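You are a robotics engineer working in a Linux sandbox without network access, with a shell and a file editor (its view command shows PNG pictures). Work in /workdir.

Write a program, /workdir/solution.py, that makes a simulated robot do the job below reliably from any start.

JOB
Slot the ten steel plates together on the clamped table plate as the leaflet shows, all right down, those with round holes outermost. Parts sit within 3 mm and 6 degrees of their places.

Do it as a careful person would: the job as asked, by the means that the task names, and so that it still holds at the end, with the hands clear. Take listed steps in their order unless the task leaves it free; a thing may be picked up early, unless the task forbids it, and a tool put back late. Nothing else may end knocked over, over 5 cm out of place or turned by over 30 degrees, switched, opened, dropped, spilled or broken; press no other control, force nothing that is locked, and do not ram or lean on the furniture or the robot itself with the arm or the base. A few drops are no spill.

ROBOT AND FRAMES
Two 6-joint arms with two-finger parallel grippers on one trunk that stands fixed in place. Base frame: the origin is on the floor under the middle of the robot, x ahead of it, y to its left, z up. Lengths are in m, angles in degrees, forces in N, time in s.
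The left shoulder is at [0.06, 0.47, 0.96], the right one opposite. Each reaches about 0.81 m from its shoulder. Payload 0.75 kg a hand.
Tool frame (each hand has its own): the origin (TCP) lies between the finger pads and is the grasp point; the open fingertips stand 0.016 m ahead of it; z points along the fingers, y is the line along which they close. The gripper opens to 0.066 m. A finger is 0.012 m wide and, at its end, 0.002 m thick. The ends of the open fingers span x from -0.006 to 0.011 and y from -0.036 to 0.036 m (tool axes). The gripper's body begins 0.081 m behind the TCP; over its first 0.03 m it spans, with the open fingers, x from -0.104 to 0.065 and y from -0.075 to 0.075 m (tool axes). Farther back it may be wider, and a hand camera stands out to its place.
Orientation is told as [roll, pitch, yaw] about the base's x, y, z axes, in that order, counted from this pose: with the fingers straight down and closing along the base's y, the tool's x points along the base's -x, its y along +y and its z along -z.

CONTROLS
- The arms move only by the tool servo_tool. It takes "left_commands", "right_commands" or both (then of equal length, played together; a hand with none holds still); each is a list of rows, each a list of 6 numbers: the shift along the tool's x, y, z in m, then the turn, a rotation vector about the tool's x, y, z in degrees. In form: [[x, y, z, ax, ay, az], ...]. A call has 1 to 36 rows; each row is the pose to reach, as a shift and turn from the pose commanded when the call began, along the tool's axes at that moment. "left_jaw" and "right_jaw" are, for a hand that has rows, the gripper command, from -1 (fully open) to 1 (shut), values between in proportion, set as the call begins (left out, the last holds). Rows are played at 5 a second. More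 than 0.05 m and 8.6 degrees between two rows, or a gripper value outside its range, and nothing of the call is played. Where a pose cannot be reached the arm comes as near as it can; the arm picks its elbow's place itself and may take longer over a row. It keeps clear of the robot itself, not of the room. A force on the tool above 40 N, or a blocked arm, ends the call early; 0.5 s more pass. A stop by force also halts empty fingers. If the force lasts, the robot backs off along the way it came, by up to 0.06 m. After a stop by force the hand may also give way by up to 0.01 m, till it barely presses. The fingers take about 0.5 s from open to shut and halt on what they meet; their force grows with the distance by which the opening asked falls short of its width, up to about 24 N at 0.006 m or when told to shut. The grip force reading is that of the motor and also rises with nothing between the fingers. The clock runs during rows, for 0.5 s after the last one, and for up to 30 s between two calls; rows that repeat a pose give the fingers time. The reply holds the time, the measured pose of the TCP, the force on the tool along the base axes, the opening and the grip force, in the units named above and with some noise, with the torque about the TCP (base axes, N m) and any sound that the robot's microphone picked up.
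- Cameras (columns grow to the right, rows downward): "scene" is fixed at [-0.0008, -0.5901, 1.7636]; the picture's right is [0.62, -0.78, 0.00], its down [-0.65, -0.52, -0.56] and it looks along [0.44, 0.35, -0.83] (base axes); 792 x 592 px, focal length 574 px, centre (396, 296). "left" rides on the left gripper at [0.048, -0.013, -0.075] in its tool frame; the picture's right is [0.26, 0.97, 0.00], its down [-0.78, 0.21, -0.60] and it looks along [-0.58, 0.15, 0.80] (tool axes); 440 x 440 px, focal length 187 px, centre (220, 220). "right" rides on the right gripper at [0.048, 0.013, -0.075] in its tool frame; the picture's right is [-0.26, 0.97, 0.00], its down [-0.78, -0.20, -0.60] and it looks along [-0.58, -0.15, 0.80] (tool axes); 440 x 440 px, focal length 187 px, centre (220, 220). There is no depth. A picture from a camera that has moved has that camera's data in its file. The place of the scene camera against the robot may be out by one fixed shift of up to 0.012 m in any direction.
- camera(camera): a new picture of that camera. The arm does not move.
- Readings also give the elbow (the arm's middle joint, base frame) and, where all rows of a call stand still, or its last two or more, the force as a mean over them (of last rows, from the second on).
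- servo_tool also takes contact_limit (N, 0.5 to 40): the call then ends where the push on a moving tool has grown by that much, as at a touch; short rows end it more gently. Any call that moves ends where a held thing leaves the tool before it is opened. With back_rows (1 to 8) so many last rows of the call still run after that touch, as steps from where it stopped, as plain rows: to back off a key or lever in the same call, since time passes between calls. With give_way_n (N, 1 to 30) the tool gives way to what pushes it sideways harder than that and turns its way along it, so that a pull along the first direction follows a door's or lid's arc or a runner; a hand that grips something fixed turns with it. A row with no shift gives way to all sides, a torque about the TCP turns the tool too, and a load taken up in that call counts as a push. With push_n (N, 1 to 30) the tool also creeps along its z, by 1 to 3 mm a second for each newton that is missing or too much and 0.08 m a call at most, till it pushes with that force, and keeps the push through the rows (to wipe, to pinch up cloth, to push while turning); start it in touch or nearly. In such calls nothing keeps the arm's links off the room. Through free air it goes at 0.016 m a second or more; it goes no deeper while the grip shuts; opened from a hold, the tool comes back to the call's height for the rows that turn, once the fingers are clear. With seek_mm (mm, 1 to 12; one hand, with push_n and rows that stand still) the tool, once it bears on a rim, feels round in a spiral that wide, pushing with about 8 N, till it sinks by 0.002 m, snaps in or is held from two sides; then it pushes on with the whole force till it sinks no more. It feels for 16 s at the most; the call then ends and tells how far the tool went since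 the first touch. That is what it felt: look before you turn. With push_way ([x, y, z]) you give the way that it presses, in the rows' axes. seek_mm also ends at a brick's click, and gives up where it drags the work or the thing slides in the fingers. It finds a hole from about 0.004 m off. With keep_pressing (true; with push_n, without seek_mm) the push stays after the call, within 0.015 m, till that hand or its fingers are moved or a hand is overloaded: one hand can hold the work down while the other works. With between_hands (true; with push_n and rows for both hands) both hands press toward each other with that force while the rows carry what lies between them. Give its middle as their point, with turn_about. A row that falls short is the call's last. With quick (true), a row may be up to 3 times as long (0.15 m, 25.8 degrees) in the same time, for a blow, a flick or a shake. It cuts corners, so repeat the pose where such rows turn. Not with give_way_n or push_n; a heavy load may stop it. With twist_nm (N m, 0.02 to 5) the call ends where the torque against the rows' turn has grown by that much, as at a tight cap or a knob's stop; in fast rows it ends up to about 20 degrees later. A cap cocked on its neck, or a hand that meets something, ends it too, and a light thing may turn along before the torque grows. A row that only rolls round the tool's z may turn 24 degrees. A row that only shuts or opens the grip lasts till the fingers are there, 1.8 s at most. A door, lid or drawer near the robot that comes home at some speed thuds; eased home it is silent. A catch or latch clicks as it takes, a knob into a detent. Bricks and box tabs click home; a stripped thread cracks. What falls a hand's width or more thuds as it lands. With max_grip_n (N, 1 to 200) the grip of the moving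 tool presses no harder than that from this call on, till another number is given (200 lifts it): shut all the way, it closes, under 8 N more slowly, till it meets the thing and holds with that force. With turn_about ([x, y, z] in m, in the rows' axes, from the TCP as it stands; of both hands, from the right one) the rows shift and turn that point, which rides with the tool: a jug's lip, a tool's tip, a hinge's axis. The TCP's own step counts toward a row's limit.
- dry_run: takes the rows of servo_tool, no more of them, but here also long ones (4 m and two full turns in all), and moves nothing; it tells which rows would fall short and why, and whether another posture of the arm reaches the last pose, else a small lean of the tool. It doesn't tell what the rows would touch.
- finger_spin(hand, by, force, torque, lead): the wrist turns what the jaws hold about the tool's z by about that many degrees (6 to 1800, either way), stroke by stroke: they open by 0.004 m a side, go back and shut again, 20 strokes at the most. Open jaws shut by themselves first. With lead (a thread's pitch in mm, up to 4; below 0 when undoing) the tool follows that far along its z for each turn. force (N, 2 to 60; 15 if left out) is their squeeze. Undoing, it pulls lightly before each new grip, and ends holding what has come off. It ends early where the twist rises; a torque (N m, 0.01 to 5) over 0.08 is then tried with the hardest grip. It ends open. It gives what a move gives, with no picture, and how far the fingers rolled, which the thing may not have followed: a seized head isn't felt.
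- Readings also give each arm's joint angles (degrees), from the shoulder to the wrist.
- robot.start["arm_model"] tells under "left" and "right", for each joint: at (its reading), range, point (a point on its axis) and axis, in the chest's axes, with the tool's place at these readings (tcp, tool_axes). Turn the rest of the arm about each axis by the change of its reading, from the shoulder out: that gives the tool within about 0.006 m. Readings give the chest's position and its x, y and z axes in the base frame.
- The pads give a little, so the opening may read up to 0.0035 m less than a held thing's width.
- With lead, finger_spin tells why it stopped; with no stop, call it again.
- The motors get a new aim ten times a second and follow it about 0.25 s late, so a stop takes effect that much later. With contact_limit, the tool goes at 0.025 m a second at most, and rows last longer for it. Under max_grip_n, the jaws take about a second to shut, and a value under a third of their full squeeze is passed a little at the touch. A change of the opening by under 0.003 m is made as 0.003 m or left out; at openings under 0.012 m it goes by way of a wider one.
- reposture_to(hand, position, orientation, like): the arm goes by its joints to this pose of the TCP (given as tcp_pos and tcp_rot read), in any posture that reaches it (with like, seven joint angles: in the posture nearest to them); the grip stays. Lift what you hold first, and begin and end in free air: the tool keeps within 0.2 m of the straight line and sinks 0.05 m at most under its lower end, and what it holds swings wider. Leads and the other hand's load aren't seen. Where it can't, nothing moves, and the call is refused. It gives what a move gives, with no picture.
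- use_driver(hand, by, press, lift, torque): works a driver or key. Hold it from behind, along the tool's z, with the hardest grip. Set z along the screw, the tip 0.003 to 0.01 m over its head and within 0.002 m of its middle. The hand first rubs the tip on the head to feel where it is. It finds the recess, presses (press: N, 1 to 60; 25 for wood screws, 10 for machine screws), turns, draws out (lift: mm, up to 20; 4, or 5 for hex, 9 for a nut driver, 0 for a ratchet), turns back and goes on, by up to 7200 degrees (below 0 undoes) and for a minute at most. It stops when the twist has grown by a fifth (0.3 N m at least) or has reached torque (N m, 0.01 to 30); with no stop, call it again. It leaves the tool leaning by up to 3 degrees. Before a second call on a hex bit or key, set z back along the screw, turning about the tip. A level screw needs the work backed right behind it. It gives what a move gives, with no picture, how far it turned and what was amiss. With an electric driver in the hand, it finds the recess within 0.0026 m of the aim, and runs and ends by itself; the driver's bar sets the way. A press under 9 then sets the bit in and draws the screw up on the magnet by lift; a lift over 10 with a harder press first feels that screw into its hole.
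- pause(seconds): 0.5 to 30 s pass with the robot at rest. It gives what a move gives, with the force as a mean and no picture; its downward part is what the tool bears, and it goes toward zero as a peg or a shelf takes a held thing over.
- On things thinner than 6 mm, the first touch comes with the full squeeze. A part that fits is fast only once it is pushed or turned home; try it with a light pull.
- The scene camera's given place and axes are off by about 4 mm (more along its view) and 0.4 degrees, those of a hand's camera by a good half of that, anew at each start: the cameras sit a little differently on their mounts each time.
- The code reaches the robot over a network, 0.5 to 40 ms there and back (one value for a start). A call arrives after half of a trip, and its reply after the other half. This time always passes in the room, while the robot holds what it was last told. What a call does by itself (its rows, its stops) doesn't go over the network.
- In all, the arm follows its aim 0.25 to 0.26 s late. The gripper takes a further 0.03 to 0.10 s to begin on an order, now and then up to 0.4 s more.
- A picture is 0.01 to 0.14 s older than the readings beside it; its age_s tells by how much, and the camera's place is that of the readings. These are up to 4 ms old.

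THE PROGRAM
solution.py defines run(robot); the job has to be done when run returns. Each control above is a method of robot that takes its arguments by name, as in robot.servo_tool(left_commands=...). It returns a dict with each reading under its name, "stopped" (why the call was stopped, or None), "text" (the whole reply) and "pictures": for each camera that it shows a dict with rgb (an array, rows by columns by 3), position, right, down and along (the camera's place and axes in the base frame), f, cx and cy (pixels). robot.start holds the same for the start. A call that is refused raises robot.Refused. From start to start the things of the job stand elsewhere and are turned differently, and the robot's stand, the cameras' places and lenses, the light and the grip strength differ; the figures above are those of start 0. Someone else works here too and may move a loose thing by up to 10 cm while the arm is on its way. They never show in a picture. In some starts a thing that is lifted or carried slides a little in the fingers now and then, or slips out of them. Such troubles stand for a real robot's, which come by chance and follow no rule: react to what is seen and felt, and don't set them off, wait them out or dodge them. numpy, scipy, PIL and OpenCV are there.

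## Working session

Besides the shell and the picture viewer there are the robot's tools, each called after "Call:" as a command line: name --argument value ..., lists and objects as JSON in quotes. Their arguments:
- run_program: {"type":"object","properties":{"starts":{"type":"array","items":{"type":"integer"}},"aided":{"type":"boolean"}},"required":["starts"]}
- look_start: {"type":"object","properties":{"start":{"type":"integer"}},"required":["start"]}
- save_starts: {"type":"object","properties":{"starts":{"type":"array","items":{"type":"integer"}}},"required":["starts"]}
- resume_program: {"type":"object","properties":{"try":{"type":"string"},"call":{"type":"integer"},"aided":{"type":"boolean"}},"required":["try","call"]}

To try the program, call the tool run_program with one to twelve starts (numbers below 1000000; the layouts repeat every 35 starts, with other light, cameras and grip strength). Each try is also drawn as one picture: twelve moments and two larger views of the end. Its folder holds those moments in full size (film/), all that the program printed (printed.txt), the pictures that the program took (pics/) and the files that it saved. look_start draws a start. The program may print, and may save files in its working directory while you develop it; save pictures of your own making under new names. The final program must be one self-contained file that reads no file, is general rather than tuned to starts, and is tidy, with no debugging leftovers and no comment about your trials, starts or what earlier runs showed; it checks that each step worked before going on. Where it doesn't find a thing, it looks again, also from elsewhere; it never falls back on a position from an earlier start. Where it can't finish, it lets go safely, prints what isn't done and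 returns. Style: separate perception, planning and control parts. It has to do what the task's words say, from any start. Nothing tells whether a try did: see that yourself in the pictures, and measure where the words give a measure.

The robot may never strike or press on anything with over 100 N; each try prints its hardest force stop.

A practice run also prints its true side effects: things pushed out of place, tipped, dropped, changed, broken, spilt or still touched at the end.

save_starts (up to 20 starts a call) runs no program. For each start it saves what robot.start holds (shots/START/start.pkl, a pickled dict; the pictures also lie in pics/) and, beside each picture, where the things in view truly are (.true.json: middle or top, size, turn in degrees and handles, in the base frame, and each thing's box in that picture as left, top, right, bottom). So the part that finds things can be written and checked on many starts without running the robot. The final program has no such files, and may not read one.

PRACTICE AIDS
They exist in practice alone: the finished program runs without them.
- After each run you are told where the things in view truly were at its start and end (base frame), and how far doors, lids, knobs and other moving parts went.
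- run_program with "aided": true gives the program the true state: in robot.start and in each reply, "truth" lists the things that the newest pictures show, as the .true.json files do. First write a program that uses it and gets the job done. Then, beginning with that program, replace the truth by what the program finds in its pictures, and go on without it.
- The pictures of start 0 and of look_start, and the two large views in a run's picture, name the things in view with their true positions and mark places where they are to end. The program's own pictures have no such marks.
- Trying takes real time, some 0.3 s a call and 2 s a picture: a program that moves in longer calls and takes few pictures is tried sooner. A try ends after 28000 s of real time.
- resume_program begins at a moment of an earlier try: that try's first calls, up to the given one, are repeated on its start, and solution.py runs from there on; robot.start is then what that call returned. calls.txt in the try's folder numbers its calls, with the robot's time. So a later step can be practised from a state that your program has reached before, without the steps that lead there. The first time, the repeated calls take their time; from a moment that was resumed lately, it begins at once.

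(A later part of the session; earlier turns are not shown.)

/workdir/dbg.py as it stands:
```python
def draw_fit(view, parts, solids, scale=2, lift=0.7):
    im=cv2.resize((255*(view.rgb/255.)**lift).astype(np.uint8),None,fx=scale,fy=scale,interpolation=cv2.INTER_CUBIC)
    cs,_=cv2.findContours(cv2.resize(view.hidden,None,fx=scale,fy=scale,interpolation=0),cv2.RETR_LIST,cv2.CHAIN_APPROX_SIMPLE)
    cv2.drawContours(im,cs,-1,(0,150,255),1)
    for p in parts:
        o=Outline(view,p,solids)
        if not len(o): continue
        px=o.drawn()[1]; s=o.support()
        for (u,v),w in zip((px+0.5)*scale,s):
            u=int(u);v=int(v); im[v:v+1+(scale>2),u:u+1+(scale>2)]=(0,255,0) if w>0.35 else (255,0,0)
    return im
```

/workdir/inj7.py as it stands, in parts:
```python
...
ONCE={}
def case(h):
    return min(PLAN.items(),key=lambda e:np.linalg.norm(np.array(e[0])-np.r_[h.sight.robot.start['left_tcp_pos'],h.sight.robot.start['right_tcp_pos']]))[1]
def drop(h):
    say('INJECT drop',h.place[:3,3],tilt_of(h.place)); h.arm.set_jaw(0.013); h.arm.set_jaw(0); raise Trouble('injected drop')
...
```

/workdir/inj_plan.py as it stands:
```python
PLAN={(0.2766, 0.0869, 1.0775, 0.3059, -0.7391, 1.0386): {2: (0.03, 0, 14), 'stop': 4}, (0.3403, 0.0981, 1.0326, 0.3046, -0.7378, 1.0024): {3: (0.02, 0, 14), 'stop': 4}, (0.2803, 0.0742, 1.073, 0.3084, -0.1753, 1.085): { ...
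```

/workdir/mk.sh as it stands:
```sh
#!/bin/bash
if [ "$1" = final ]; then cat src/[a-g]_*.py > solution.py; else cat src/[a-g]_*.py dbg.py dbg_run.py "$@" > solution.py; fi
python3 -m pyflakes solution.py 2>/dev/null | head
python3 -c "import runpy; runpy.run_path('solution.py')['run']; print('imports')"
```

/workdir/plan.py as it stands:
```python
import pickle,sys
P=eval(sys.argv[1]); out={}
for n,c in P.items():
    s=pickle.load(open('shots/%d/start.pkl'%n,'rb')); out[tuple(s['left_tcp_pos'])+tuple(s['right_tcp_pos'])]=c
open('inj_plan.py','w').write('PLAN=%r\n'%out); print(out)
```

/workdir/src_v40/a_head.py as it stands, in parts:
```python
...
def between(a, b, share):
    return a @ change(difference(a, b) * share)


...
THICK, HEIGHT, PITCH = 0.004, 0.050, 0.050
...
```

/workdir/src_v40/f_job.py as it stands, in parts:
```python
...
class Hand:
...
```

```bash
cd /workdir && cat >> inj7.py <<'EOF'
_ca=Hand.carry
def ca(h,place,*a):
    n=len(h.sight.slotted); c=case(h)
    if isinstance(c.get(n),float) and n not in ONCE and h.span==THICK:
        ONCE[n]=1; _ca(h,between(h.origin,place,c[n]),*[x*c[n] for x in a[:1]]); drop(h)
    _ca(h,place,*a)
Hand.carry=ca
EOF
python3 plan.py "{3:{0:0.3,1:0.6,'stop':2},10:{3:0.6,'stop':4},7:{0:0.6,1:0.3,'stop':2},22:{2:0.4,3:0.3,'stop':4},25:{2:0.75,3:0.8,'stop':4},27:{0:0.8,1:0.8,'stop':2},13:{0:0.45,1:0.45,'stop':2},16:{4:0.4,5:0.6,'stop':6}}" >/dev/null; ./mk.sh inj_plan.py inj7.py
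```

```text
imports
```

Call:
run_program --starts '[3,10,7,22,25,27,13,16]' --aided true

```text
start 3: the program ran to its end; ended at 938 s after 293 calls; force stops 0; side effects: none; picture: runs/046_start3/film.png
truly, at the start (base frame, m): long holed plate middle [0.606, 0.31, 0.77], turned -90.0 degrees; long plain rib middle [0.502, 0.31, 0.77], turned -90.0 degrees; long plain rib middle [0.658, 0.31, 0.77], turned -90.0 degrees; long holed plate middle [0.554, 0.31, 0.77], turned -90.0 degrees; short holed plate middle [0.58, -0.277, 0.773], turned 0.0 degrees; short plain rib middle [0.58, -0.185, 0.773], turned 0.0 degrees; short plain rib middle [0.58, -0.231, 0.773], turned 0.0 degrees; short plain rib middle [0.58, -0.323, 0.773], turned 0.0 degrees; short plain rib middle [0.58, -0.415, 0.773], turned 0.0 degrees; short holed plate middle [0.58, -0.369, 0.773], turned 0.0 degrees; red tray middle [0.48, 0.67, 0.752], turned -90.0 degrees; burnt insulator middle [0.43, 0.93, 0.746], turned -90.0 degrees
truly, at the end (base frame, m): long holed plate middle [0.606, 0.31, 0.77], turned -90.0 degrees; long plain rib middle [0.605, 0.005, 0.776], turned -90.0 degrees; long plain rib middle [0.665, 0.221, 0.762], turned -90.0 degrees; long holed plate middle [0.554, 0.31, 0.77], turned -90.0 degrees; short holed plate middle [0.58, -0.277, 0.773], turned 0.0 degrees; short plain rib middle [0.58, -0.185, 0.773], turned 0.0 degrees; short plain rib middle [0.58, -0.231, 0.773], turned 0.0 degrees; short plain rib middle [0.58, -0.323, 0.773], turned 0.0 degrees; short plain rib middle [0.58, -0.415, 0.773], turned 0.0 degrees; short holed plate middle [0.58, -0.369, 0.773], turned 0.0 degrees
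Looking again, since injected drop
Looking again, since a fallen plate is hemmed in or out of reach
Looking again, since a fallen plate is hemmed in or out of reach
Looking again, since a fallen plate is hemmed in or out of reach
Looking again, since a fallen plate is hemmed in or out of reach
Looking again, since a fallen plate is hemmed in or out of reach
Giving up, since a fallen plate is hemmed in or out of reach
Not done: 9 plates are not slotted in, and 0 are not right down.

start 10: the program ran to its end; ended at 602 s after 294 calls; force stops 0; side effects: none; picture: runs/046_start10/film.png
truly, at the start (base frame, m): long holed plate middle [0.606, 0.31, 0.77], turned -90.0 degrees; long plain rib middle [0.502, 0.31, 0.77], turned -90.0 degrees; long plain rib middle [0.658, 0.31, 0.77], turned -90.0 degrees; long holed plate middle [0.554, 0.31, 0.77], turned -90.0 degrees; short holed plate middle [0.58, -0.277, 0.773], turned 0.0 degrees; short plain rib middle [0.58, -0.185, 0.773], turned 0.0 degrees; short plain rib middle [0.58, -0.231, 0.773], turned 0.0 degrees; short plain rib middle [0.58, -0.323, 0.773], turned 0.0 degrees; short plain rib middle [0.58, -0.415, 0.773], turned 0.0 degrees; short holed plate middle [0.58, -0.369, 0.773], turned 0.0 degrees; green tray middle [0.6, -0.625, 0.757], turned -90.0 degrees
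truly, at the end (base frame, m): long holed plate middle [0.655, 0.005, 0.776], turned -90.0 degrees; long plain rib middle [0.555, 0.005, 0.776], turned -90.0 degrees; long plain rib middle [0.605, 0.005, 0.776], turned -90.0 degrees; long holed plate middle [0.505, 0.005, 0.776], turned 90.0 degrees; short holed plate middle [0.58, -0.277, 0.773], turned 0.0 degrees; short plain rib middle [0.58, -0.185, 0.773], turned 0.0 degrees; short plain rib middle [0.58, -0.231, 0.773], turned 0.0 degrees; short plain rib middle [0.58, -0.323, 0.773], turned 0.0 degrees; short plain rib middle [0.58, -0.415, 0.773], turned 0.0 degrees; short holed plate middle [0.58, -0.369, 0.773], turned 0.0 degrees
Looking again, since injected drop
Not done: 6 plates are not slotted in, and 0 are not right down.

start 7: the program ran to its end; ended at 847 s after 300 calls; force stops 0; side effects: none; picture: runs/046_start7/film.png
truly, at the start (base frame, m): long holed plate middle [0.606, 0.31, 0.77], turned -90.0 degrees; long plain rib middle [0.502, 0.31, 0.77], turned -90.0 degrees; long plain rib middle [0.658, 0.31, 0.77], turned -90.0 degrees; long holed plate middle [0.554, 0.31, 0.77], turned -90.0 degrees; short holed plate middle [0.58, -0.277, 0.773], turned 0.0 degrees; short plain rib middle [0.58, -0.185, 0.773], turned 0.0 degrees; short plain rib middle [0.58, -0.231, 0.773], turned 0.0 degrees; short plain rib middle [0.58, -0.323, 0.773], turned 0.0 degrees; short plain rib middle [0.58, -0.415, 0.773], turned 0.0 degrees; short holed plate middle [0.58, -0.369, 0.773], turned 0.0 degrees
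truly, at the end (base frame, m): long holed plate middle [0.655, 0.006, 0.776], turned -90.0 degrees; long plain rib middle [0.502, 0.31, 0.77], turned -90.0 degrees; long plain rib middle [0.619, 0.126, 0.76], turned -113.0 degrees; long holed plate middle [0.554, 0.31, 0.77], turned -90.0 degrees; short holed plate middle [0.58, -0.277, 0.773], turned 0.0 degrees; short plain rib middle [0.58, -0.185, 0.773], turned 0.0 degrees; short plain rib middle [0.58, -0.231, 0.773], turned 0.0 degrees; short plain rib middle [0.58, -0.323, 0.773], turned 0.0 degrees; short plain rib middle [0.58, -0.415, 0.773], turned 0.0 degrees; short holed plate middle [0.58, -0.369, 0.773], turned 0.0 degrees
Looking again, since injected drop
Looking again, since a fallen plate is hemmed in or out of reach
Looking again, since a fallen plate is hemmed in or out of reach
Looking again, since a fallen plate is hemmed in or out of reach
Looking again, since a fallen plate is hemmed in or out of reach
Looking again, since a fallen plate is hemmed in or out of reach
Giving up, since a fallen plate is hemmed in or out of reach
Not done: 9 plates are not slotted in, and 0 are not right down.

start 22: the program ran to its end; ended at 2369 s after 482 calls; force stops 1, the hardest at 54 N; side effects: none; picture: runs/046_start22/film.png
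truly, at the start (base frame, m): long holed plate middle [0.606, 0.31, 0.77], turned -90.0 degrees; long plain rib middle [0.502, 0.31, 0.77], turned -90.0 degrees; long plain rib middle [0.658, 0.31, 0.77], turned -90.0 degrees; long holed plate middle [0.554, 0.31, 0.77], turned -90.0 degrees; short holed plate middle [0.58, -0.277, 0.773], turned 0.0 degrees; short plain rib middle [0.58, -0.185, 0.773], turned 0.0 degrees; short plain rib middle [0.58, -0.231, 0.773], turned 0.0 degrees; short plain rib middle [0.58, -0.323, 0.773], turned 0.0 degrees; short plain rib middle [0.58, -0.415, 0.773], turned 0.0 degrees; short holed plate middle [0.58, -0.369, 0.773], turned 0.0 degrees
truly, at the end (base frame, m): long holed plate middle [0.637, 0.224, 0.762], turned -85.0 degrees; long plain rib middle [0.555, 0.005, 0.776], turned -90.0 degrees; long plain rib middle [0.605, 0.005, 0.776], turned -90.0 degrees; long holed plate middle [0.662, 0.074, 0.763], turned -99.0 degrees; short holed plate middle [0.58, -0.277, 0.773], turned 0.0 degrees; short plain rib middle [0.58, -0.185, 0.773], turned 0.0 degrees; short plain rib middle [0.58, -0.231, 0.773], turned 0.0 degrees; short plain rib middle [0.58, -0.323, 0.773], turned 0.0 degrees; short plain rib middle [0.58, -0.415, 0.773], turned 0.0 degrees; short holed plate middle [0.58, -0.369, 0.773], turned 0.0 degrees
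Looking again, since injected drop
Looking again, since a long plate got away from the fingers
Looking again, since the left hand did not get hold of the plate
Looking again, since the left arm was stopped: stopped in row 1 (left hand): the force on the tool passed its limit at 54 N (the readings are from after the stop); the commanded pose is now the measured one
Looking again, since the left hand did not get hold of the plate
Giving up, since a fallen plate is hemmed in or out of reach
Not done: 8 plates are not slotted in, and 0 are not right down.

start 25: the program ran to its end; ended at 2082 s after 635 calls; force stops 1, the hardest at 40 N; side effects: none; picture: runs/046_start25/film.png
truly, at the start (base frame, m): long holed plate middle [0.606, 0.31, 0.77], turned -90.0 degrees; long plain rib middle [0.502, 0.31, 0.77], turned -90.0 degrees; long plain rib middle [0.658, 0.31, 0.77], turned -90.0 degrees; long holed plate middle [0.554, 0.31, 0.77], turned -90.0 degrees; short holed plate middle [0.58, -0.277, 0.773], turned 0.0 degrees; short plain rib middle [0.58, -0.185, 0.773], turned 0.0 degrees; short plain rib middle [0.58, -0.231, 0.773], turned 0.0 degrees; short plain rib middle [0.58, -0.323, 0.773], turned 0.0 degrees; short plain rib middle [0.58, -0.415, 0.773], turned 0.0 degrees; short holed plate middle [0.58, -0.369, 0.773], turned 0.0 degrees; green tray middle [0.6, -0.625, 0.757], turned -90.0 degrees
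truly, at the end (base frame, m): long holed plate middle [0.505, 0.005, 0.776], turned 90.0 degrees; long plain rib middle [0.555, 0.005, 0.776], turned -90.0 degrees; long plain rib middle [0.605, 0.005, 0.776], turned -90.0 degrees; long holed plate middle [0.635, 0.121, 0.76], turned -90.0 degrees; short holed plate middle [0.58, -0.277, 0.773], turned 0.0 degrees; short plain rib middle [0.58, -0.185, 0.773], turned 0.0 degrees; short plain rib middle [0.58, -0.231, 0.773], turned 0.0 degrees; short plain rib middle [0.58, -0.323, 0.773], turned 0.0 degrees; short plain rib middle [0.58, -0.415, 0.773], turned 0.0 degrees; short holed plate middle [0.58, -0.369, 0.773], turned 0.0 degrees
Looking again, since a plate slid in the left hand
Looking again, since injected drop
Looking again, since the left arm was stopped: stopped in row 4 (left hand): the force on the tool passed its limit at 40 N (the readings are from after the stop); the commanded pose is now the measured one
Looking again, since injected drop
Looking again, since a fallen plate is hemmed in or out of reach
Looking again, since a fallen plate is hemmed in or out of reach
Looking again, since a fallen plate is hemmed in or out of reach
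Looking again, since a fallen plate is hemmed in or out of reach
Giving up, since a fallen plate is hemmed in or out of reach
Not done: 7 plates are not slotted in, and 0 are not right down.

start 27: the program ran to its end; ended at 980 s after 322 calls; force stops 0; side effects: none; picture: runs/046_start27/film.png
truly, at the start (base frame, m): long holed plate middle [0.606, 0.31, 0.77], turned -90.0 degrees; long plain rib middle [0.502, 0.31, 0.77], turned -90.0 degrees; long plain rib middle [0.658, 0.31, 0.77], turned -90.0 degrees; long holed plate middle [0.554, 0.31, 0.77], turned -90.0 degrees; short holed plate middle [0.58, -0.277, 0.773], turned 0.0 degrees; short plain rib middle [0.58, -0.185, 0.773], turned 0.0 degrees; short plain rib middle [0.58, -0.231, 0.773], turned 0.0 degrees; short plain rib middle [0.58, -0.323, 0.773], turned 0.0 degrees; short plain rib middle [0.58, -0.415, 0.773], turned 0.0 degrees; short holed plate middle [0.58, -0.369, 0.773], turned 0.0 degrees; green tray middle [0.6, -0.625, 0.757], turned -90.0 degrees
truly, at the end (base frame, m): long holed plate middle [0.655, 0.005, 0.776], turned -90.0 degrees; long plain rib middle [0.502, 0.31, 0.77], turned -90.0 degrees; long plain rib middle [0.6, 0.046, 0.756], turned -95.0 degrees; long holed plate middle [0.554, 0.31, 0.77], turned -90.0 degrees; short holed plate middle [0.58, -0.277, 0.773], turned 0.0 degrees; short plain rib middle [0.58, -0.185, 0.773], turned 0.0 degrees; short plain rib middle [0.58, -0.231, 0.773], turned 0.0 degrees; short plain rib middle [0.58, -0.323, 0.773], turned 0.0 degrees; short plain rib middle [0.58, -0.415, 0.773], turned 0.0 degrees; short holed plate middle [0.58, -0.369, 0.773], turned 0.0 degrees
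Looking again, since injected drop
Looking again, since the plate is not where it was
Looking again, since a fallen plate is hemmed in or out of reach
Looking again, since a fallen plate is hemmed in or out of reach
Looking again, since a fallen plate is hemmed in or out of reach
Looking again, since a fallen plate is hemmed in or out of reach
Giving up, since a fallen plate is hemmed in or out of reach
Not done: 9 plates are not slotted in, and 0 are not right down.

start 13: the program ran to its end; ended at 1257 s after 333 calls; force stops 0; side effects: slot long on the floor; picture: runs/046_start13/film.png
truly, at the start (base frame, m): long holed plate middle [0.606, 0.31, 0.77], turned -90.0 degrees; long plain rib middle [0.502, 0.31, 0.77], turned -90.0 degrees; long plain rib middle [0.658, 0.31, 0.77], turned -90.0 degrees; long holed plate middle [0.554, 0.31, 0.77], turned -90.0 degrees; short holed plate middle [0.58, -0.277, 0.773], turned 0.0 degrees; short plain rib middle [0.58, -0.185, 0.773], turned 0.0 degrees; short plain rib middle [0.58, -0.231, 0.773], turned 0.0 degrees; short plain rib middle [0.58, -0.323, 0.773], turned 0.0 degrees; short plain rib middle [0.58, -0.415, 0.773], turned 0.0 degrees; short holed plate middle [0.58, -0.369, 0.773], turned 0.0 degrees
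truly, at the end (base frame, m): long holed plate middle [0.608, 0.31, 0.77], turned -90.0 degrees; long plain rib middle [-0.04, 0.405, 0.002], turned -25.0 degrees; long plain rib middle [0.605, 0.005, 0.776], turned -90.0 degrees; long holed plate middle [0.555, 0.005, 0.776], turned -90.0 degrees; short holed plate middle [0.58, -0.277, 0.773], turned 0.0 degrees; short plain rib middle [0.58, -0.185, 0.773], turned 0.0 degrees; short plain rib middle [0.58, -0.231, 0.773], turned 0.0 degrees; short plain rib middle [0.58, -0.323, 0.773], turned 0.0 degrees; short plain rib middle [0.58, -0.415, 0.773], turned 0.0 degrees; short holed plate middle [0.58, -0.369, 0.773], turned 0.0 degrees; green tray middle [0.6, -0.625, 0.757], turned -90.0 degrees
Looking again, since injected drop
Looking again, since a plate slid in the left hand
Looking again, since injected drop
Looking again, since the left arm was stopped: stopped in row 21 (left hand): the held thing left the tool; the commanded pose is now the measured one
Not done: 8 plates are not slotted in, and 0 are not right down.

start 16: the program ran to its end; ended at 2731 s after 546 calls; force stops 0; side effects: none; picture: runs/046_start16/film.png
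truly, at the start (base frame, m): long holed plate middle [0.606, 0.31, 0.77], turned -90.0 degrees; long plain rib middle [0.502, 0.31, 0.77], turned -90.0 degrees; long plain rib middle [0.658, 0.31, 0.77], turned -90.0 degrees; long holed plate middle [0.554, 0.31, 0.77], turned -90.0 degrees; short holed plate middle [0.58, -0.277, 0.773], turned 0.0 degrees; short plain rib middle [0.58, -0.185, 0.773], turned 0.0 degrees; short plain rib middle [0.58, -0.231, 0.773], turned 0.0 degrees; short plain rib middle [0.58, -0.323, 0.773], turned 0.0 degrees; short plain rib middle [0.58, -0.415, 0.773], turned 0.0 degrees; short holed plate middle [0.58, -0.369, 0.773], turned 0.0 degrees; green tray middle [0.6, -0.625, 0.757], turned -90.0 degrees
truly, at the end (base frame, m): long holed plate middle [0.655, 0.005, 0.776], turned -90.0 degrees; long plain rib middle [0.555, 0.005, 0.776], turned -90.0 degrees; long plain rib middle [0.605, 0.005, 0.776], turned -90.0 degrees; long holed plate middle [0.505, 0.005, 0.776], turned -90.0 degrees; short holed plate middle [0.58, -0.277, 0.773], turned 0.0 degrees; short plain rib middle [0.58, -0.185, 0.773], turned 0.0 degrees; short plain rib middle [0.58, -0.231, 0.773], turned 0.0 degrees; short plain rib middle [0.58, -0.323, 0.773], turned 0.0 degrees; short plain rib middle [0.58, -0.277, 0.823], turned 0.0 degrees; short holed plate middle [0.58, -0.369, 0.773], turned 0.0 degrees
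Looking again, since injected drop
Looking again, since a fallen plate is hemmed in or out of reach
Looking again, since a fallen plate is hemmed in or out of reach
Looking again, since a fallen plate is hemmed in or out of reach
Looking again, since a fallen plate is hemmed in or out of reach
Giving up, since a fallen plate is hemmed in or out of reach
Not done: 6 plates are not slotted in, and 0 are not right down.
```

```bash
cd /workdir; ls; wc -l src/*; cat mk.sh; cat ed.py
```

```text
__pycache__
an10.py
an11.py
an12.py
an13.py
an14.sh
an15.py
an16.py
an17.py
an18.py
an19.py
an20.py
an21.py
an22.py
an23.py
an24.py
an25.py
an26.py
an3.py
an4.py
an5.py
an6.py
an7.py
an8.py
an9.py
base.py
dbg.py
dbg_run.py
e.py
ed.py
ed1.py
exp1.py
exp10.py
exp2.py
exp3.py
exp4.py
exp5.py
exp6.py
exp7.py
exp8.py
exp9.py
exp_common.py
fit1.py
fit2.py
inj.py
inj3.py
inj4.py
inj5.py
inj6.py
inj7.py
inj_plan.py
inj_resume.py
lay.py
lg.sh
log.txt
m1.py
mk.sh
mont.py
o1.txt
o2.txt
off.py
p1.py
p2.py
p3.py
pics
plan.py
rows.pkl
runs
shots
solution.py
src
src_v13
src_v15
src_v22
src_v24
src_v25
src_v28
src_v31
src_v32
src_v33
src_v34
src_v35
src_v36
src_v37
src_v38
src_v39
src_v40
start0
sv
t1.py
t10.py
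t11.py
t12.py
t13.py
t14.py
t15.py
t16.py
t17.py
t18.py
t19.py
t2.py
t20.py
t21.py
t22.py
t23.py
t24.py
t25.py
t26.py
t27.py
t28.py
t29.py
t3.py
t30.py
t31.py
t32.py
t33.py
t34.py
t35.py
t36.py
t37.py
t38.py
t39.py
t4.py
t40.py
t41.py
t5.py
t6.py
t7.py
t8.py
t9.py
util.py
v
   201 src/a_head.py
   283 src/b_track.py
   305 src/c_arm.py
   413 src/d_sight.py
   270 src/e_plan.py
   488 src/f_job.py
   331 src/g_main.py
  2291 total
#!/bin/bash
if [ "$1" = final ]; then cat src/[a-g]_*.py > solution.py; else cat src/[a-g]_*.py dbg.py dbg_run.py "$@" > solution.py; fi
python3 -m pyflakes solution.py 2>/dev/null | head
python3 -c "import runpy; runpy.run_path('solution.py')['run']; print('imports')"
def sub(path, *pairs):
    s = open(path).read()
    for a, b in pairs:
        assert s.count(a) == 1, (path, s.count(a), a)
        s = s.replace(a, b)
    open(path, 'w').write(s)

def cut(path,a,b,new=''):
    s=open(path).read(); i=s.index(a); j=s.index(b,i); open(path,'w').write(s[:i]+new+s[j:])
```

```bash
cd /workdir; cat src/e_plan.py
```

```text
# ======================================================================================
# Planning: grips, tilts and places. A hand leans along the plate, toward its shoulder
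# ======================================================================================
UP = np.array([0.0, 0.0, 1.0])
GRIP_DEPTH, FORK = 0.004, 0.013


def skin(corners, step):
    """Points all over the surface of a convex solid."""
    points = []
    for a, b, c in corners[ConvexHull(corners).simplices]:
        count = int(max(np.linalg.norm(b - a), np.linalg.norm(c - a)) / step) + 1
        points += [a + ((b - a) * i + (c - a) * j) / count for i in range(count + 1) for j in range(count + 1 - i)]
    points = np.array(points)
    return points[np.unique(np.round(points / step), axis=0, return_index=True)[1]]


FINGER_SKIN = skin(FINGER, 0.003)
BODY_SKIN = np.vstack([skin(piece, 0.008) for piece in GRIPPER_BODY])


def gripper_skin(tool, width):
    return apply(tool, np.vstack([(FINGER_SKIN + (0, width / 2, 0)) * (1, side, 1) for side in (-1, 1)] + [BODY_SKIN]))


def clearance(points, plates):
    """How far the points stay from the plates."""
    gaps = [np.abs(apply(inverse(plate.world), points) - (0, 0, HEIGHT / 2)) - (plate.length / 2, THICK / 2, HEIGHT / 2)
            for plate in plates]
    return min([np.linalg.norm(np.maximum(gap, 0), axis=1).min() for gap in gaps] + [1.0])


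def leaning(lean):
    """The tool leaning in a plate's plane, its camera on the upper side."""
    return turn('y', lean) @ turn('z', 180 * (lean < 0)) @ FINGERS_DOWN


def grip_pose(offset, lean, tilt=0, depth=GRIP_DEPTH):
    """The tool on a plate's top edge."""
    return turn('x', tilt) @ shift(offset, 0, HEIGHT - depth) @ leaning(lean)


def way_to(arm, place):
    """Toward which end of a plate the arm's shoulder lies: 1 or -1."""
    return np.sign(apply(inverse(place), arm.kinematics.shoulder)[0])


def side_to(arm, place):
    """On which face's side of a plate, stood upright, the arm's shoulder lies: 1 or -1."""
    return np.sign(apply(inverse(righted(place)), arm.kinematics.shoulder)[1])


def least_tilt(arm, tool_at, start=0, bend=BENT):
    """The least tilt at which the arm reaches tool_at(tilt)."""
    for tilt in np.arange(start, 45, 0.5):
        if arm.reaches(tool_at(tilt), bend):
            return tilt
    raise Trouble('a place is out of the %s arm\'s reach' % arm.hand)


def braced_tilt(arm, tool_at):
    """The tilt at which the arm reaches tool_at(tilt) with its shoulder as it stands."""
    shoulder, low, high = arm.angles[1], -35.0, 40.0
    for _ in range(16):
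        tilt = (low + high) / 2
        low, high = (tilt, high) if arm.bends(tool_at(tilt))[0] > shoulder else (low, tilt)
    return high


def wrist_pose(arm, tool_at, wanted):
    """The pose tool_at(*values) nearest to the wanted values that leaves the shoulder and the elbow as they stand."""
    values = np.array(wanted, float)
    for _ in range(5):
        here = arm.bends(tool_at(*values))
        slopes = np.array([arm.bends(tool_at(*(values + step))) - here for step in np.eye(len(values))]).T
        values += np.linalg.lstsq(slopes, arm.angles[[SHOULDER, ELBOW]] - here, rcond=None)[0]
    return tool_at(*values)


def tilting(arm, place, pivot=0.0):
    """A function that gives a plate's place tilted toward the arm's shoulder, about a line at the pivot's height."""
    side = side_to(arm, place)
    return lambda tilt: place @ shift(z=pivot) @ turn('x', -side * tilt) @ shift(z=-pivot)


def in_reach(arm, place, grip, start=0, bend=BENT, pivot=0.0):
    """The place of a plate held by this grip, tilted as far as the reach calls for."""
    tilted = tilting(arm, place, pivot)
    return tilted(least_tilt(arm, lambda tilt: tilted(tilt) @ grip, start, bend))


def choose_grip(arm, place, offset, leans):
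    """The first lean, and the least tilt away from the shoulder, that lift a plate without wringing the wrist."""
    def room(choice):
        grip = grip_pose(offset, *choice)
        tools = [in_reach(arm, shift(z=height) @ righted(place), grip) @ grip for height in (0, 0.09)]
        return min(0, *(arm.wrist_room(tool, 73) for tool in tools))

    return max([(np.sign(offset) * lean, side_to(arm, place) * tilt) for tilt in (0, 3, 5) for lean in leans], key=room)


def edge_grip(arm, upright, offset, leans, gap, others):
    """A grip, if any, astride the long edges of a fallen plate with this gap under it. The frame is its upright one."""
    tilts = [tilt for tilt in range(0, 17, 4) if HEIGHT * tilt * DEG <= max(gap, 0)]
    for tilt, lean in sorted(product(tilts, leans), key=sum):
        grip = grip_pose(offset, way_to(arm, upright) * lean, depth=min(0.014 + gap, 0.019))
        tool = tilting(arm, upright, HEIGHT / 2)(tilt) @ grip
        if arm.at_ease(tool, STRETCHED) and all(clearance(gripper_skin(tool, span), others) for span in (HEIGHT, 0.06)):
            return grip
    return None


# Routes for dragging a fallen plate: ahead of the table plate and to the arm's side of it, its near end's heading.
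# A long one ends on the near clamp or, from behind those that stand, beside the table plate.
HAULS = {LONG: [[(-0.068, 0.020, 110), (-0.081, 0.074, 120)], [(0.060, 0.170, 90), (0.042, 0.265, 95)]],
         SHORT: [[(-0.050, 0.085, 160)]]}


def near_end(arm, table, plate):
    """Where along a fallen plate to take it by the end that is nearer to the arm, clear of the clamps."""
    def room(end):
        return min(abs(abs(apply(inverse(table) @ plate.world, (end, 0, HEIGHT / 2))[1]) - CLAMPS[-1][1]), 0.024)

    return max(way_to(arm, plate.world) * (plate.length / 2 - np.array([0.02, 0.009])), key=room)


def haul_route(arm, table, plate, others):
    """The places through which a plate can be dragged until its middle is in reach, unless the others bar the way."""
    way, middle = way_to(arm, plate.world), apply(inverse(table) @ plate.world, MIDDLE)
    along = (inverse(table) @ plate.world)[:2, 0] * way
    lying = turn('z', -np.arctan2(along[1], along[0]) / DEG) @ shift(*-middle[:2]) @ inverse(table) @ plate.world
    for route in HAULS[plate.length]:
        places = [table @ shift(ahead, arm.side * aside) @ turn('z', arm.side * heading) @ lying
                  for ahead, aside, heading in route]
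        passed = [heeled(between(a, b, share), way * plate.length / 2, 8)
                  for a, b in zip([plate.world] + places, places) for share in (0.4, 0.7, 1)]
        if all(clearance(apply(place, plate.shape.points) + UP * THICK, others) for place in passed):
            return places
    return None


def heeled(place, end, degrees):
    """A lying plate's place with one end (its x) raised while the other stays down."""
    heel, axis = apply(place, (-end, 0, HEIGHT / 2)), np.cross(np.sign(end) * place[:3, 0], UP)
    return change(np.r_[heel, axis * degrees * DEG]) @ pose(-heel) @ place


def drawn_in(arm, place, degrees):
    """A lying plate's place in the hand, swung about the wrist: broadside to the shoulder, then so far toward it."""
    wrist = apply(arm.tool, arm.kinematics.wrist)
    along, across, _ = apply(inverse(righted(place)), arm.kinematics.shoulder)
    spun = turn('z', -np.arctan(along / across) / DEG) @ pose(-wrist) @ place
    return change(np.r_[wrist, spun[:3, 0] * np.sign(across) * degrees * DEG]) @ spun


def turned_like(arm, place, wanted):
    """A held plate's place once the wrist alone has turned it as in the wanted place."""
    wrist = apply(arm.tool, arm.kinematics.wrist)
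    return pose(wrist, wanted[:3, :3] @ place[:3, :3].T) @ pose(-wrist) @ place


def seats_in_order(table):
    """The places with the length of their plate and whether it is holed, in the leaflet's order."""
    long = [table @ shift(x) @ turn('z', 90) for x in LONG_SEATS]
    short = [table @ shift(0, y) for y in SHORT_SEATS]
    return ([(long[k], LONG, k in (0, 3)) for k in (2, 1, 3, 0)]
            + [(short[k], SHORT, k in (0, 5)) for k in (1, 4, 3, 2, 0, 5)])


def station_on(table):
    """Where a short plate can hang across the long ones, between their slots, in reach of both hands."""
    return table @ shift(z=HEIGHT / 2)


def offer_place(table, seat):
    """Where one hand holds a plate up for the other: over the table plate's near side, parallel to its seat."""
    return pose(apply(table, (-0.07, 0, 0.14)), seat[:3, :3])


def aloft(arm, place):
    """A plate that lies as in this place, but high in front of the arm, where it can be turned any way."""
    return pose(arm.kinematics.shoulder + (0.41, -0.25 * arm.side, 0.03), place[:3, :3]) @ shift(z=-HEIGHT / 2)


def perched(seat, tilt, across, height):
    """A long plate tilted toward the seat's y, with the low edge of its tabs at this place over the slots."""
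    return seat @ shift(0, across, height) @ turn('x', -tilt) @ shift(0, -THICK / 2, TAB_DEPTH)


TAB_EDGES = np.array([(x, THICK / 2, -TAB_DEPTH) for x in (-TAB_AT, TAB_AT)])


def tab_edges(place, seat):
    """Where the low edges of a long plate's two tabs lie in the seat's frame."""
    return apply(inverse(seat) @ place, TAB_EDGES)


def standing(place, seat):
    """Where a long plate that rests tilted on the table plate comes to stand when it is pushed upright."""
    edges = tab_edges(place, seat)
    run = edges[1] - edges[0]
    return perched(seat @ shift(*edges.mean(0)[:2]) @ turn('z', np.arctan2(run[1], run[0]) / DEG), 0, 0, 0)


def fork_tip(place, offset, lean, across, depth):
    """The place for the tip of the finger on a plate's y side, that far from the plate's middle and below its top."""
    return place @ shift(offset - 0.016 * np.sin(lean * DEG), across, HEIGHT - depth)


def fork_pose(arm, tip, lean, pads):
    """The tool with a finger at this tip. Its lean and tilt and the tip's place along the plate (mm) give way."""
    def tool_at(lean, tilt, along=0):
        finger = tip @ turn('x', -tilt) @ shift(along / 1000, -FORK / 2) @ leaning(lean)
        return finger @ shift(z=-0.016) @ inverse(pads)

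    return wrist_pose(arm, tool_at, (lean, braced_tilt(arm, lambda tilt: tool_at(lean, tilt)), 0))


def watching(target, heading, pitch, distance):
    """A tool pose from which the hand's camera sees a point past the open fingers."""
    return pose(target) @ turn('z', heading) @ turn('y', -pitch) @ FINGERS_DOWN @ shift(-0.015, 0, -distance)


def watch_pose(arm, seat, tool, plate):
    """A near pose for this arm to see a plate's face from, all the way from the other hand's tool pose to its seat."""
    target = apply(seat, (-0.02 * np.sign(inverse(plate.local)[0, 3]), 0, HEIGHT / 2))
    normal = seat[:3, 1] * np.sign(seat[:3, 1] @ (target - arm.kinematics.shoulder))
    face = np.arctan2(normal[1], normal[0]) / DEG
    aside = np.sign(np.cross(normal, target - arm.kinematics.shoulder)[2])
    busy = np.vstack([gripper_skin(tool, 0.03)[::3], apply(tool @ plate.local, plate.shape.points[::20])])
    busy = cKDTree(np.vstack([busy, busy - UP * 0.04, busy - UP * 0.08]))

    def clear(watcher):
        return busy.query(gripper_skin(watcher, OPEN)[::3], distance_upper_bound=0.1)[0].min() > 0.04

    for distance in np.arange(0.13, 0.35, 0.02):
        for swerve, pitch in ((25, 40), (35, 35), (10, 45), (35, 45), (45, 45)):
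            watcher = watching(target, face + aside * swerve, pitch, distance)
            if arm.at_ease(watcher) and clear(watcher):
                return watcher
    raise Trouble('no place for the %s hand to watch from' % arm.hand)


def rest_pose(arm):
    """In front of the arm's shoulder, out of the other hand's way."""
    return pose(arm.kinematics.shoulder + (0.34, -0.17 * arm.side, 0.04)) @ turn('z', -30 * arm.side) @ FINGERS_DOWN


def aside_pose(arm):
    """Out of the scene camera's way."""
    return pose(arm.kinematics.shoulder + (0.23, 0.24 * arm.side, 0.11)) @ turn('z', 45 * arm.side) @ FINGERS_DOWN


# Where to look for plates: ahead of the table plate and to the arm's side of it, heading inward, pitch
FIRST_LOOKS = [(0, 0.09, 0, 20), (0, 0.24, 0, 38), (0, 0.33, 55, 35), (0, 0.27, -40, 32)]
FURTHER_LOOKS = [[(0, 0.28, 25, 25), (0, 0.36, 75, 40), (-0.03, 0.3, -55, 30)],
                 [(-0.12, 0.1, 0, 15), (-0.1, 0.3, 0, 15), (0, 0.46, 0, 25), (0.06, 0.3, 10, 35)]]


def survey_poses(arm, table, looks):
    tools = [watching(table[:3, 3] + (ahead, arm.side * aside, 0.03), -arm.side * heading, pitch, 0.19)
             for ahead, aside, heading, pitch in looks]
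    return [tool for tool in tools if arm.at_ease(tool)]


def overlook_pose(arm, table):
    """A pose from which the hand's camera sees the grid from the arm's own side."""
    return watching(table[:3, 3] + (0, arm.side * 0.06, 0.03), -arm.side * 50, 28, 0.17)
```

```bash
cd /workdir; cat src/g_main.py
```

```text
# ======================================================================================
# The job, step by step
# ======================================================================================
class Job:
    SHORT_GRIP, SHORT_LEANS = 0.046, (42, 37, 32, 26, 22)
    MID_GRIP, FAR_GRIP, END_GRIP, LONG_LEANS = 0.02, 0.03, 0.105, (32, 26, 38)
    MOST_TILT = 24

    def __init__(self, robot):
        arms = [Arm(robot, 'left'), Arm(robot, 'right')]
        self.sight = Sight(robot, arms)
        self.hands = left, right = [Hand(arm, self.sight) for arm in arms]
        left.helper, right.helper = right, left
        self.seats, self.done, self.upset = [], self.sight.slotted, []

    def do(self):
        self.find_table()
        self.find_plates()
        self.seats = seats_in_order(self.sight.table.world)
        while self.open_seats:
            self.fill_next()
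        self.check()

    @property
    def open_seats(self):
        return [seat for seat in self.seats if not any(plate.seat is seat[0] for plate in self.done)]

    # ---- finding things ---------------------------------------------------------------
    def find_table(self):
        sight = self.sight
        for hand in self.hands:
            hand.arm.swing(aside_pose(hand.arm))
        sight.find_table(sight.scene_view())
        self.rest()
        sight.update_hands()
        if not (sight.table or sight.find_table(sight.scene_view())
                or any(sight.find_table(sight.hand_view(hand.arm), 3) for hand in self.hands)):
            raise Trouble('the table plate is not found')

    def find_plates(self):
        sight, survey = self.sight, Survey(self.sight, self.upset)
        self.rest()
        for looks in [FIRST_LOOKS] + FURTHER_LOOKS:
            for hand in self.hands:
                for tool in survey_poses(hand.arm, sight.table.world, looks):
                    hand.arm.swing(tool)
                    survey.add_view(hand.arm)
                hand.rest()
            if self.upset and not survey.complete():
                survey.add_fallen()
            if survey.complete():
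                break
        for plate in sight.loose:
            plate.parked = plate.length == SHORT and sight.over_table(plate.world) and not plate.fallen

    def overlook(self, *sought):
        for hand in self.hands:
            hand.overlook()
        self.sight.look([hand.arm for hand in self.hands], *sought)

    def next_plate(self, length, holed):
        """The plate of this kind that waits halfway, lies in the way or lies free, or else the one farthest out.

        The plain plates go in first, so when a holed one is due, all that are left have holes.
        """
        def rank(plate):
            waiting = plate.parked or (plate.fallen and self.lies_free(plate)) or self.sight.in_the_way(plate)
            return plate.likely, waiting, not plate.fallen, plate.holed, np.hypot(*plate.world[:2, 3])

        for looked in (False, True):
            loose = [plate for plate in self.sight.loose if plate.length == length and (holed or not plate.holed)]
            if loose:
                plate = max(loose, key=rank)
                plate.set_holed(holed)
                return plate
            if not looked:
                self.find_plates()
        raise Trouble('the next plate is not found')

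    def next_step(self):
        """The next plate and its seat, as in the leaflet. Only a neighbour that hems in a fallen plate goes in early.

        A fallen long plate changes hands, so it takes the near one of the outer seats, which both hands can fill.
        """
        plate = self.next_plate(*self.open_seats[0][1:])
        if plate.fallen and not self.lies_free(plate):
            rim = apply(plate.world, plate.shape.points)
            plate = next((other for other in self.sight.loose if other.length == plate.length and not other.fallen
                          and clearance(rim, [other]) < 0.008), plate)
        seats = [seat for seat, *kind in self.open_seats if kind == [plate.length, plate.holed]]
        if not seats:
            raise Trouble('the plates that are left do not match the seats')
        return plate, seats[-1 if plate.fallen and plate.length == LONG and plate.holed else 0]

    def lies_free(self, plate):
        return self.nearest_hand(plate.upright).lifting_grip(plate, 0) is not None

    def nearest_hand(self, place):
        return min(self.hands, key=lambda hand: np.linalg.norm(hand.arm.kinematics.shoulder - place[:3, 3]))

    def taker(self, plate, seat):
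        """The hand that is to take a plate by its top edge. A fallen plate is held up for it by the other hand."""
        if plate.fallen:
            plate.seat, place = seat, offer_place(self.sight.table.world, seat)
            hand, grip = self.fetch_nearer(plate, place)
            hand.pick_up(plate, grip)
            self.persist(hand, hand.offer, place)
            return hand.helper
        hand = self.nearest_hand(plate.world)
        hand.helper.rest()
        return hand

    def fetch_nearer(self, plate, place):
        """The hand and the grip for a fallen plate's middle. If there is none, the plate is dragged nearer first."""
        for _ in range(3):
            self.rest()
            nearest = self.nearest_hand(plate.upright)
            grip = nearest.offering_grip(plate, place)
            if grip is not None:
                return nearest, grip
            hauler = next((hand for hand in (nearest, nearest.helper) if hand.haul_plan(plate)), None)
            if not hauler:
                break
            before = plate.world
            hauler.haul(plate, *hauler.haul_plan(plate))
            guesses = [between(plate.world, before, share) for share in (0, 0.33, 0.67, 1)]
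            self.overlook(plate, about(MIDDLE, spread((6, 3, 6), (6, 2, 1.5))), guesses)
            if support(self.sight.views, [plate], self.sight.parts) < SEEN:
                raise Trouble('a fallen plate is not where it was dragged to')
        raise Trouble('a fallen plate is hemmed in or out of reach')

    # ---- trying again -----------------------------------------------------------------
    def rest(self):
        for hand in self.hands:
            hand.rest()

    @staticmethod
    def persist(hand, step, *arguments):
        """Do a step with a held plate, again if it fails with the plate still in the hand."""
        for tries_left in (2, 1, 0):
            try:
                return step(*arguments)
            except Trouble as trouble:
                if not (tries_left and hand.holding):
                    raise
                print('Once more, since', trouble)

    def clear_hands(self):
        """Let go of everything, where it can stand, and draw both hands back."""
        for hand in self.hands:
            with suppress(Trouble):
                if hand.holding:
                    hand.put_back()
                elif hand.plate:
                    hand.let_go()
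        for hand in sorted(self.hands, key=lambda hand: not hand.watching):
            with suppress(Trouble):
                hand.retreat()

    def fill_next(self):
        for tries_left in (5, 4, 3, 2, 1, 0):
            plate, seat = self.next_step()
            plate.face(seat)
            source = plate.world
            try:
                return self.place_long(plate, seat) if plate.length == LONG else self.place_short(plate, seat)
            except Trouble as trouble:
                if isinstance(trouble, DeadEnd) or not tries_left:
                    raise
                print('Looking again, since', trouble)
                self.take_stock(plate, source, seat)
                if any(other.seat is seat for other in self.done):
                    return

    def take_stock(self, plate, source, seat):
        """After a failed step, see where the plate has got to, and set right what leans."""
        self.clear_hands()
        self.overlook()
        places, station = [source, seat, plate.world], station_on(self.sight.table.world)
        if plate.length == SHORT:
            places += [station, self.sight.hanging_place(station)]
        if plate not in self.done:
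            if self.sight.finds_in(plate, seat):
                self.done.append(plate)
            else:
                self.search_for(plate, places, seat)
                self.overlook()
        with suppress(Trouble):
            self.straighten(self.hands[0])
        self.clear_hands()

    def search_for(self, lost, places, seat):
        self.sight.plates.remove(lost)
        self.upset = [Plate(place, lost.length, lost.holed) for place in places]
        self.find_plates()
        for plate in self.sight.loose:
            plate.face(seat)
            plate.seat = seat
            if plate.down:
                plate.set_holed(lost.holed)
                self.done.append(plate)

    # ---- long plates ------------------------------------------------------------------
    def place_long(self, plate, seat):
        """Stand the plate tilted on the table plate, draw its tabs into their slots and push it upright."""
        hand = self.taker(plate, seat)
        way = way_to(hand.arm, seat)
        lean, tilt = choose_grip(hand.arm, plate.world, way * self.MID_GRIP, self.LONG_LEANS)
        far = not hand.arm.reaches(perched(seat, self.MOST_TILT, 0, 0.016) @ grip_pose(way * self.MID_GRIP, lean))
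        offset = way * (self.FAR_GRIP if far or hand.helper.plate else self.MID_GRIP)
        spot = seat @ shift(far * way * (TABLE_SIZE[1] / 2 - TAB_AT - TAB_WIDTH / 2 - 0.003))
        hand.take(plate, grip_pose(offset, lean, tilt))
        self.persist(hand, hand.carry, spot, hand.PERCH)
        self.persist(hand, hand.show, seat)
        self.persist(hand, hand.set_down, spot, *((0.006, STRETCHED) if far else (0.0005, BENT)))
        plate.seat = seat
        if far:
            hand.see_held()
            hand.shift_grip(offset, way * self.END_GRIP, lean)
            offset = way * self.END_GRIP
            self.persist(hand, hand.slide_home, seat)
        for tries_left in (2, 1, 0):
            self.persist(hand, hand.drag_in, seat)
            hand.let_go()
            hand.stand_up(plate, offset, lean)
            if plate.down:
                break
            if not tries_left:
                raise Trouble('a long plate does not sink into its slots')
            hand.close_on(plate)
            hand.see_held()
        self.done.append(plate)
        hand.withdraw(plate)
        self.straighten(hand)
        hand.leave(seat)

    def straighten(self, hand):
        """Set upright any long plate that leans in its slots, where it would bar the short ones."""
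        for _ in range(5):
            self.sight.look(hand.eyes)
            for plate in self.sight.unbraced:
                self.sight.examine(plate)
            plate = next((plate for plate in self.sight.unbraced if abs(tilt_of(plate.world)) > 3.5), None)
            if not plate:
                return
            offset, lean = way_to(hand.arm, plate.seat) * np.array([self.END_GRIP, self.LONG_LEANS[0]])
            hand.reach_for(plate, grip_pose(offset, lean, depth=-0.002), HEIGHT)
            hand.arm.set_jaw(FORK)
            hand.stand_up(plate, offset, lean)
            hand.withdraw(plate)

    # ---- short plates -----------------------------------------------------------------
    def short_grip(self, hand, place):
        offset = way_to(hand.arm, place) * self.SHORT_GRIP
        return grip_pose(offset, *choose_grip(hand.arm, place, offset, self.SHORT_LEANS))

    def place_short(self, plate, seat):
        """Slot the plate in. If its seat is on the other hand's side, it is left halfway for that hand."""
        hand = self.nearest_hand(seat)
        fetcher = hand if plate.parked else self.taker(plate, seat)
        if fetcher is not hand:
            station = station_on(self.sight.table.world)
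            fetcher.take(plate, self.short_grip(fetcher, plate.world))
            self.persist(fetcher, fetcher.carry, station, 0, WELL_BENT)
            self.persist(fetcher, fetcher.show, station)
            self.persist(fetcher, fetcher.park, station)
            fetcher.leave(station)
        if plate.parked:
            hand.helper.rest()
        hand.take(plate, self.short_grip(hand, plate.world))
        self.persist(hand, hand.carry, seat)
        self.persist(hand, hand.show, seat)
        self.persist(hand, hand.slot_in, seat)
        hand.let_go()
        plate.seat, plate.parked = seat, False
        self.done.append(plate)
        self.settle(hand, plate)
        hand.leave(seat)

    def settle(self, hand, plate):
        """See that a short plate has dropped right down, and push it if it has not."""
        for tries_left in (2, 1, 0):
            plate.local = plate.seat
            hand.withdraw(plate)
            hand.see_standing(plate, (1, 1, 6), (0.7, 1, 0.5))
            if plate.down:
                plate.local = plate.seat
                return
            if tries_left:
                hand.push_down(plate, self.short_grip(hand, plate.seat))

    # ---- the end ----------------------------------------------------------------------
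    def check(self):
        """Look the finished grid over from both sides, and push down what stands proud."""
        sight = self.sight
        for _ in range(3):
            self.overlook()
            self.rest()
            for plate in self.done:
                if plate.length == SHORT:
                    sight.examine(plate)
            proud = [plate for plate in self.done if not plate.down]
            for plate in proud:
                hand = self.nearest_hand(plate.seat)
                hand.push_down(plate, self.short_grip(hand, plate.seat))
                plate.local = plate.seat
                hand.withdraw(plate)
                hand.leave(plate.seat)
                hand.rest()
            if not proud:
                return

    def report(self):
        missing = len(LONG_SEATS) + len(SHORT_SEATS) - len(self.done)
        proud = sum(not plate.down for plate in self.done)
        if missing or proud:
            print('Not done: %d plates are not slotted in, and %d are not right down.' % (missing, proud))
        else:
            print('All ten plates are slotted in and right down.')


def run(robot):
    job = Job(robot)
    try:
        job.do()
    except Trouble as trouble:
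        print('Giving up, since', trouble)
        job.clear_hands()
    job.report()
```

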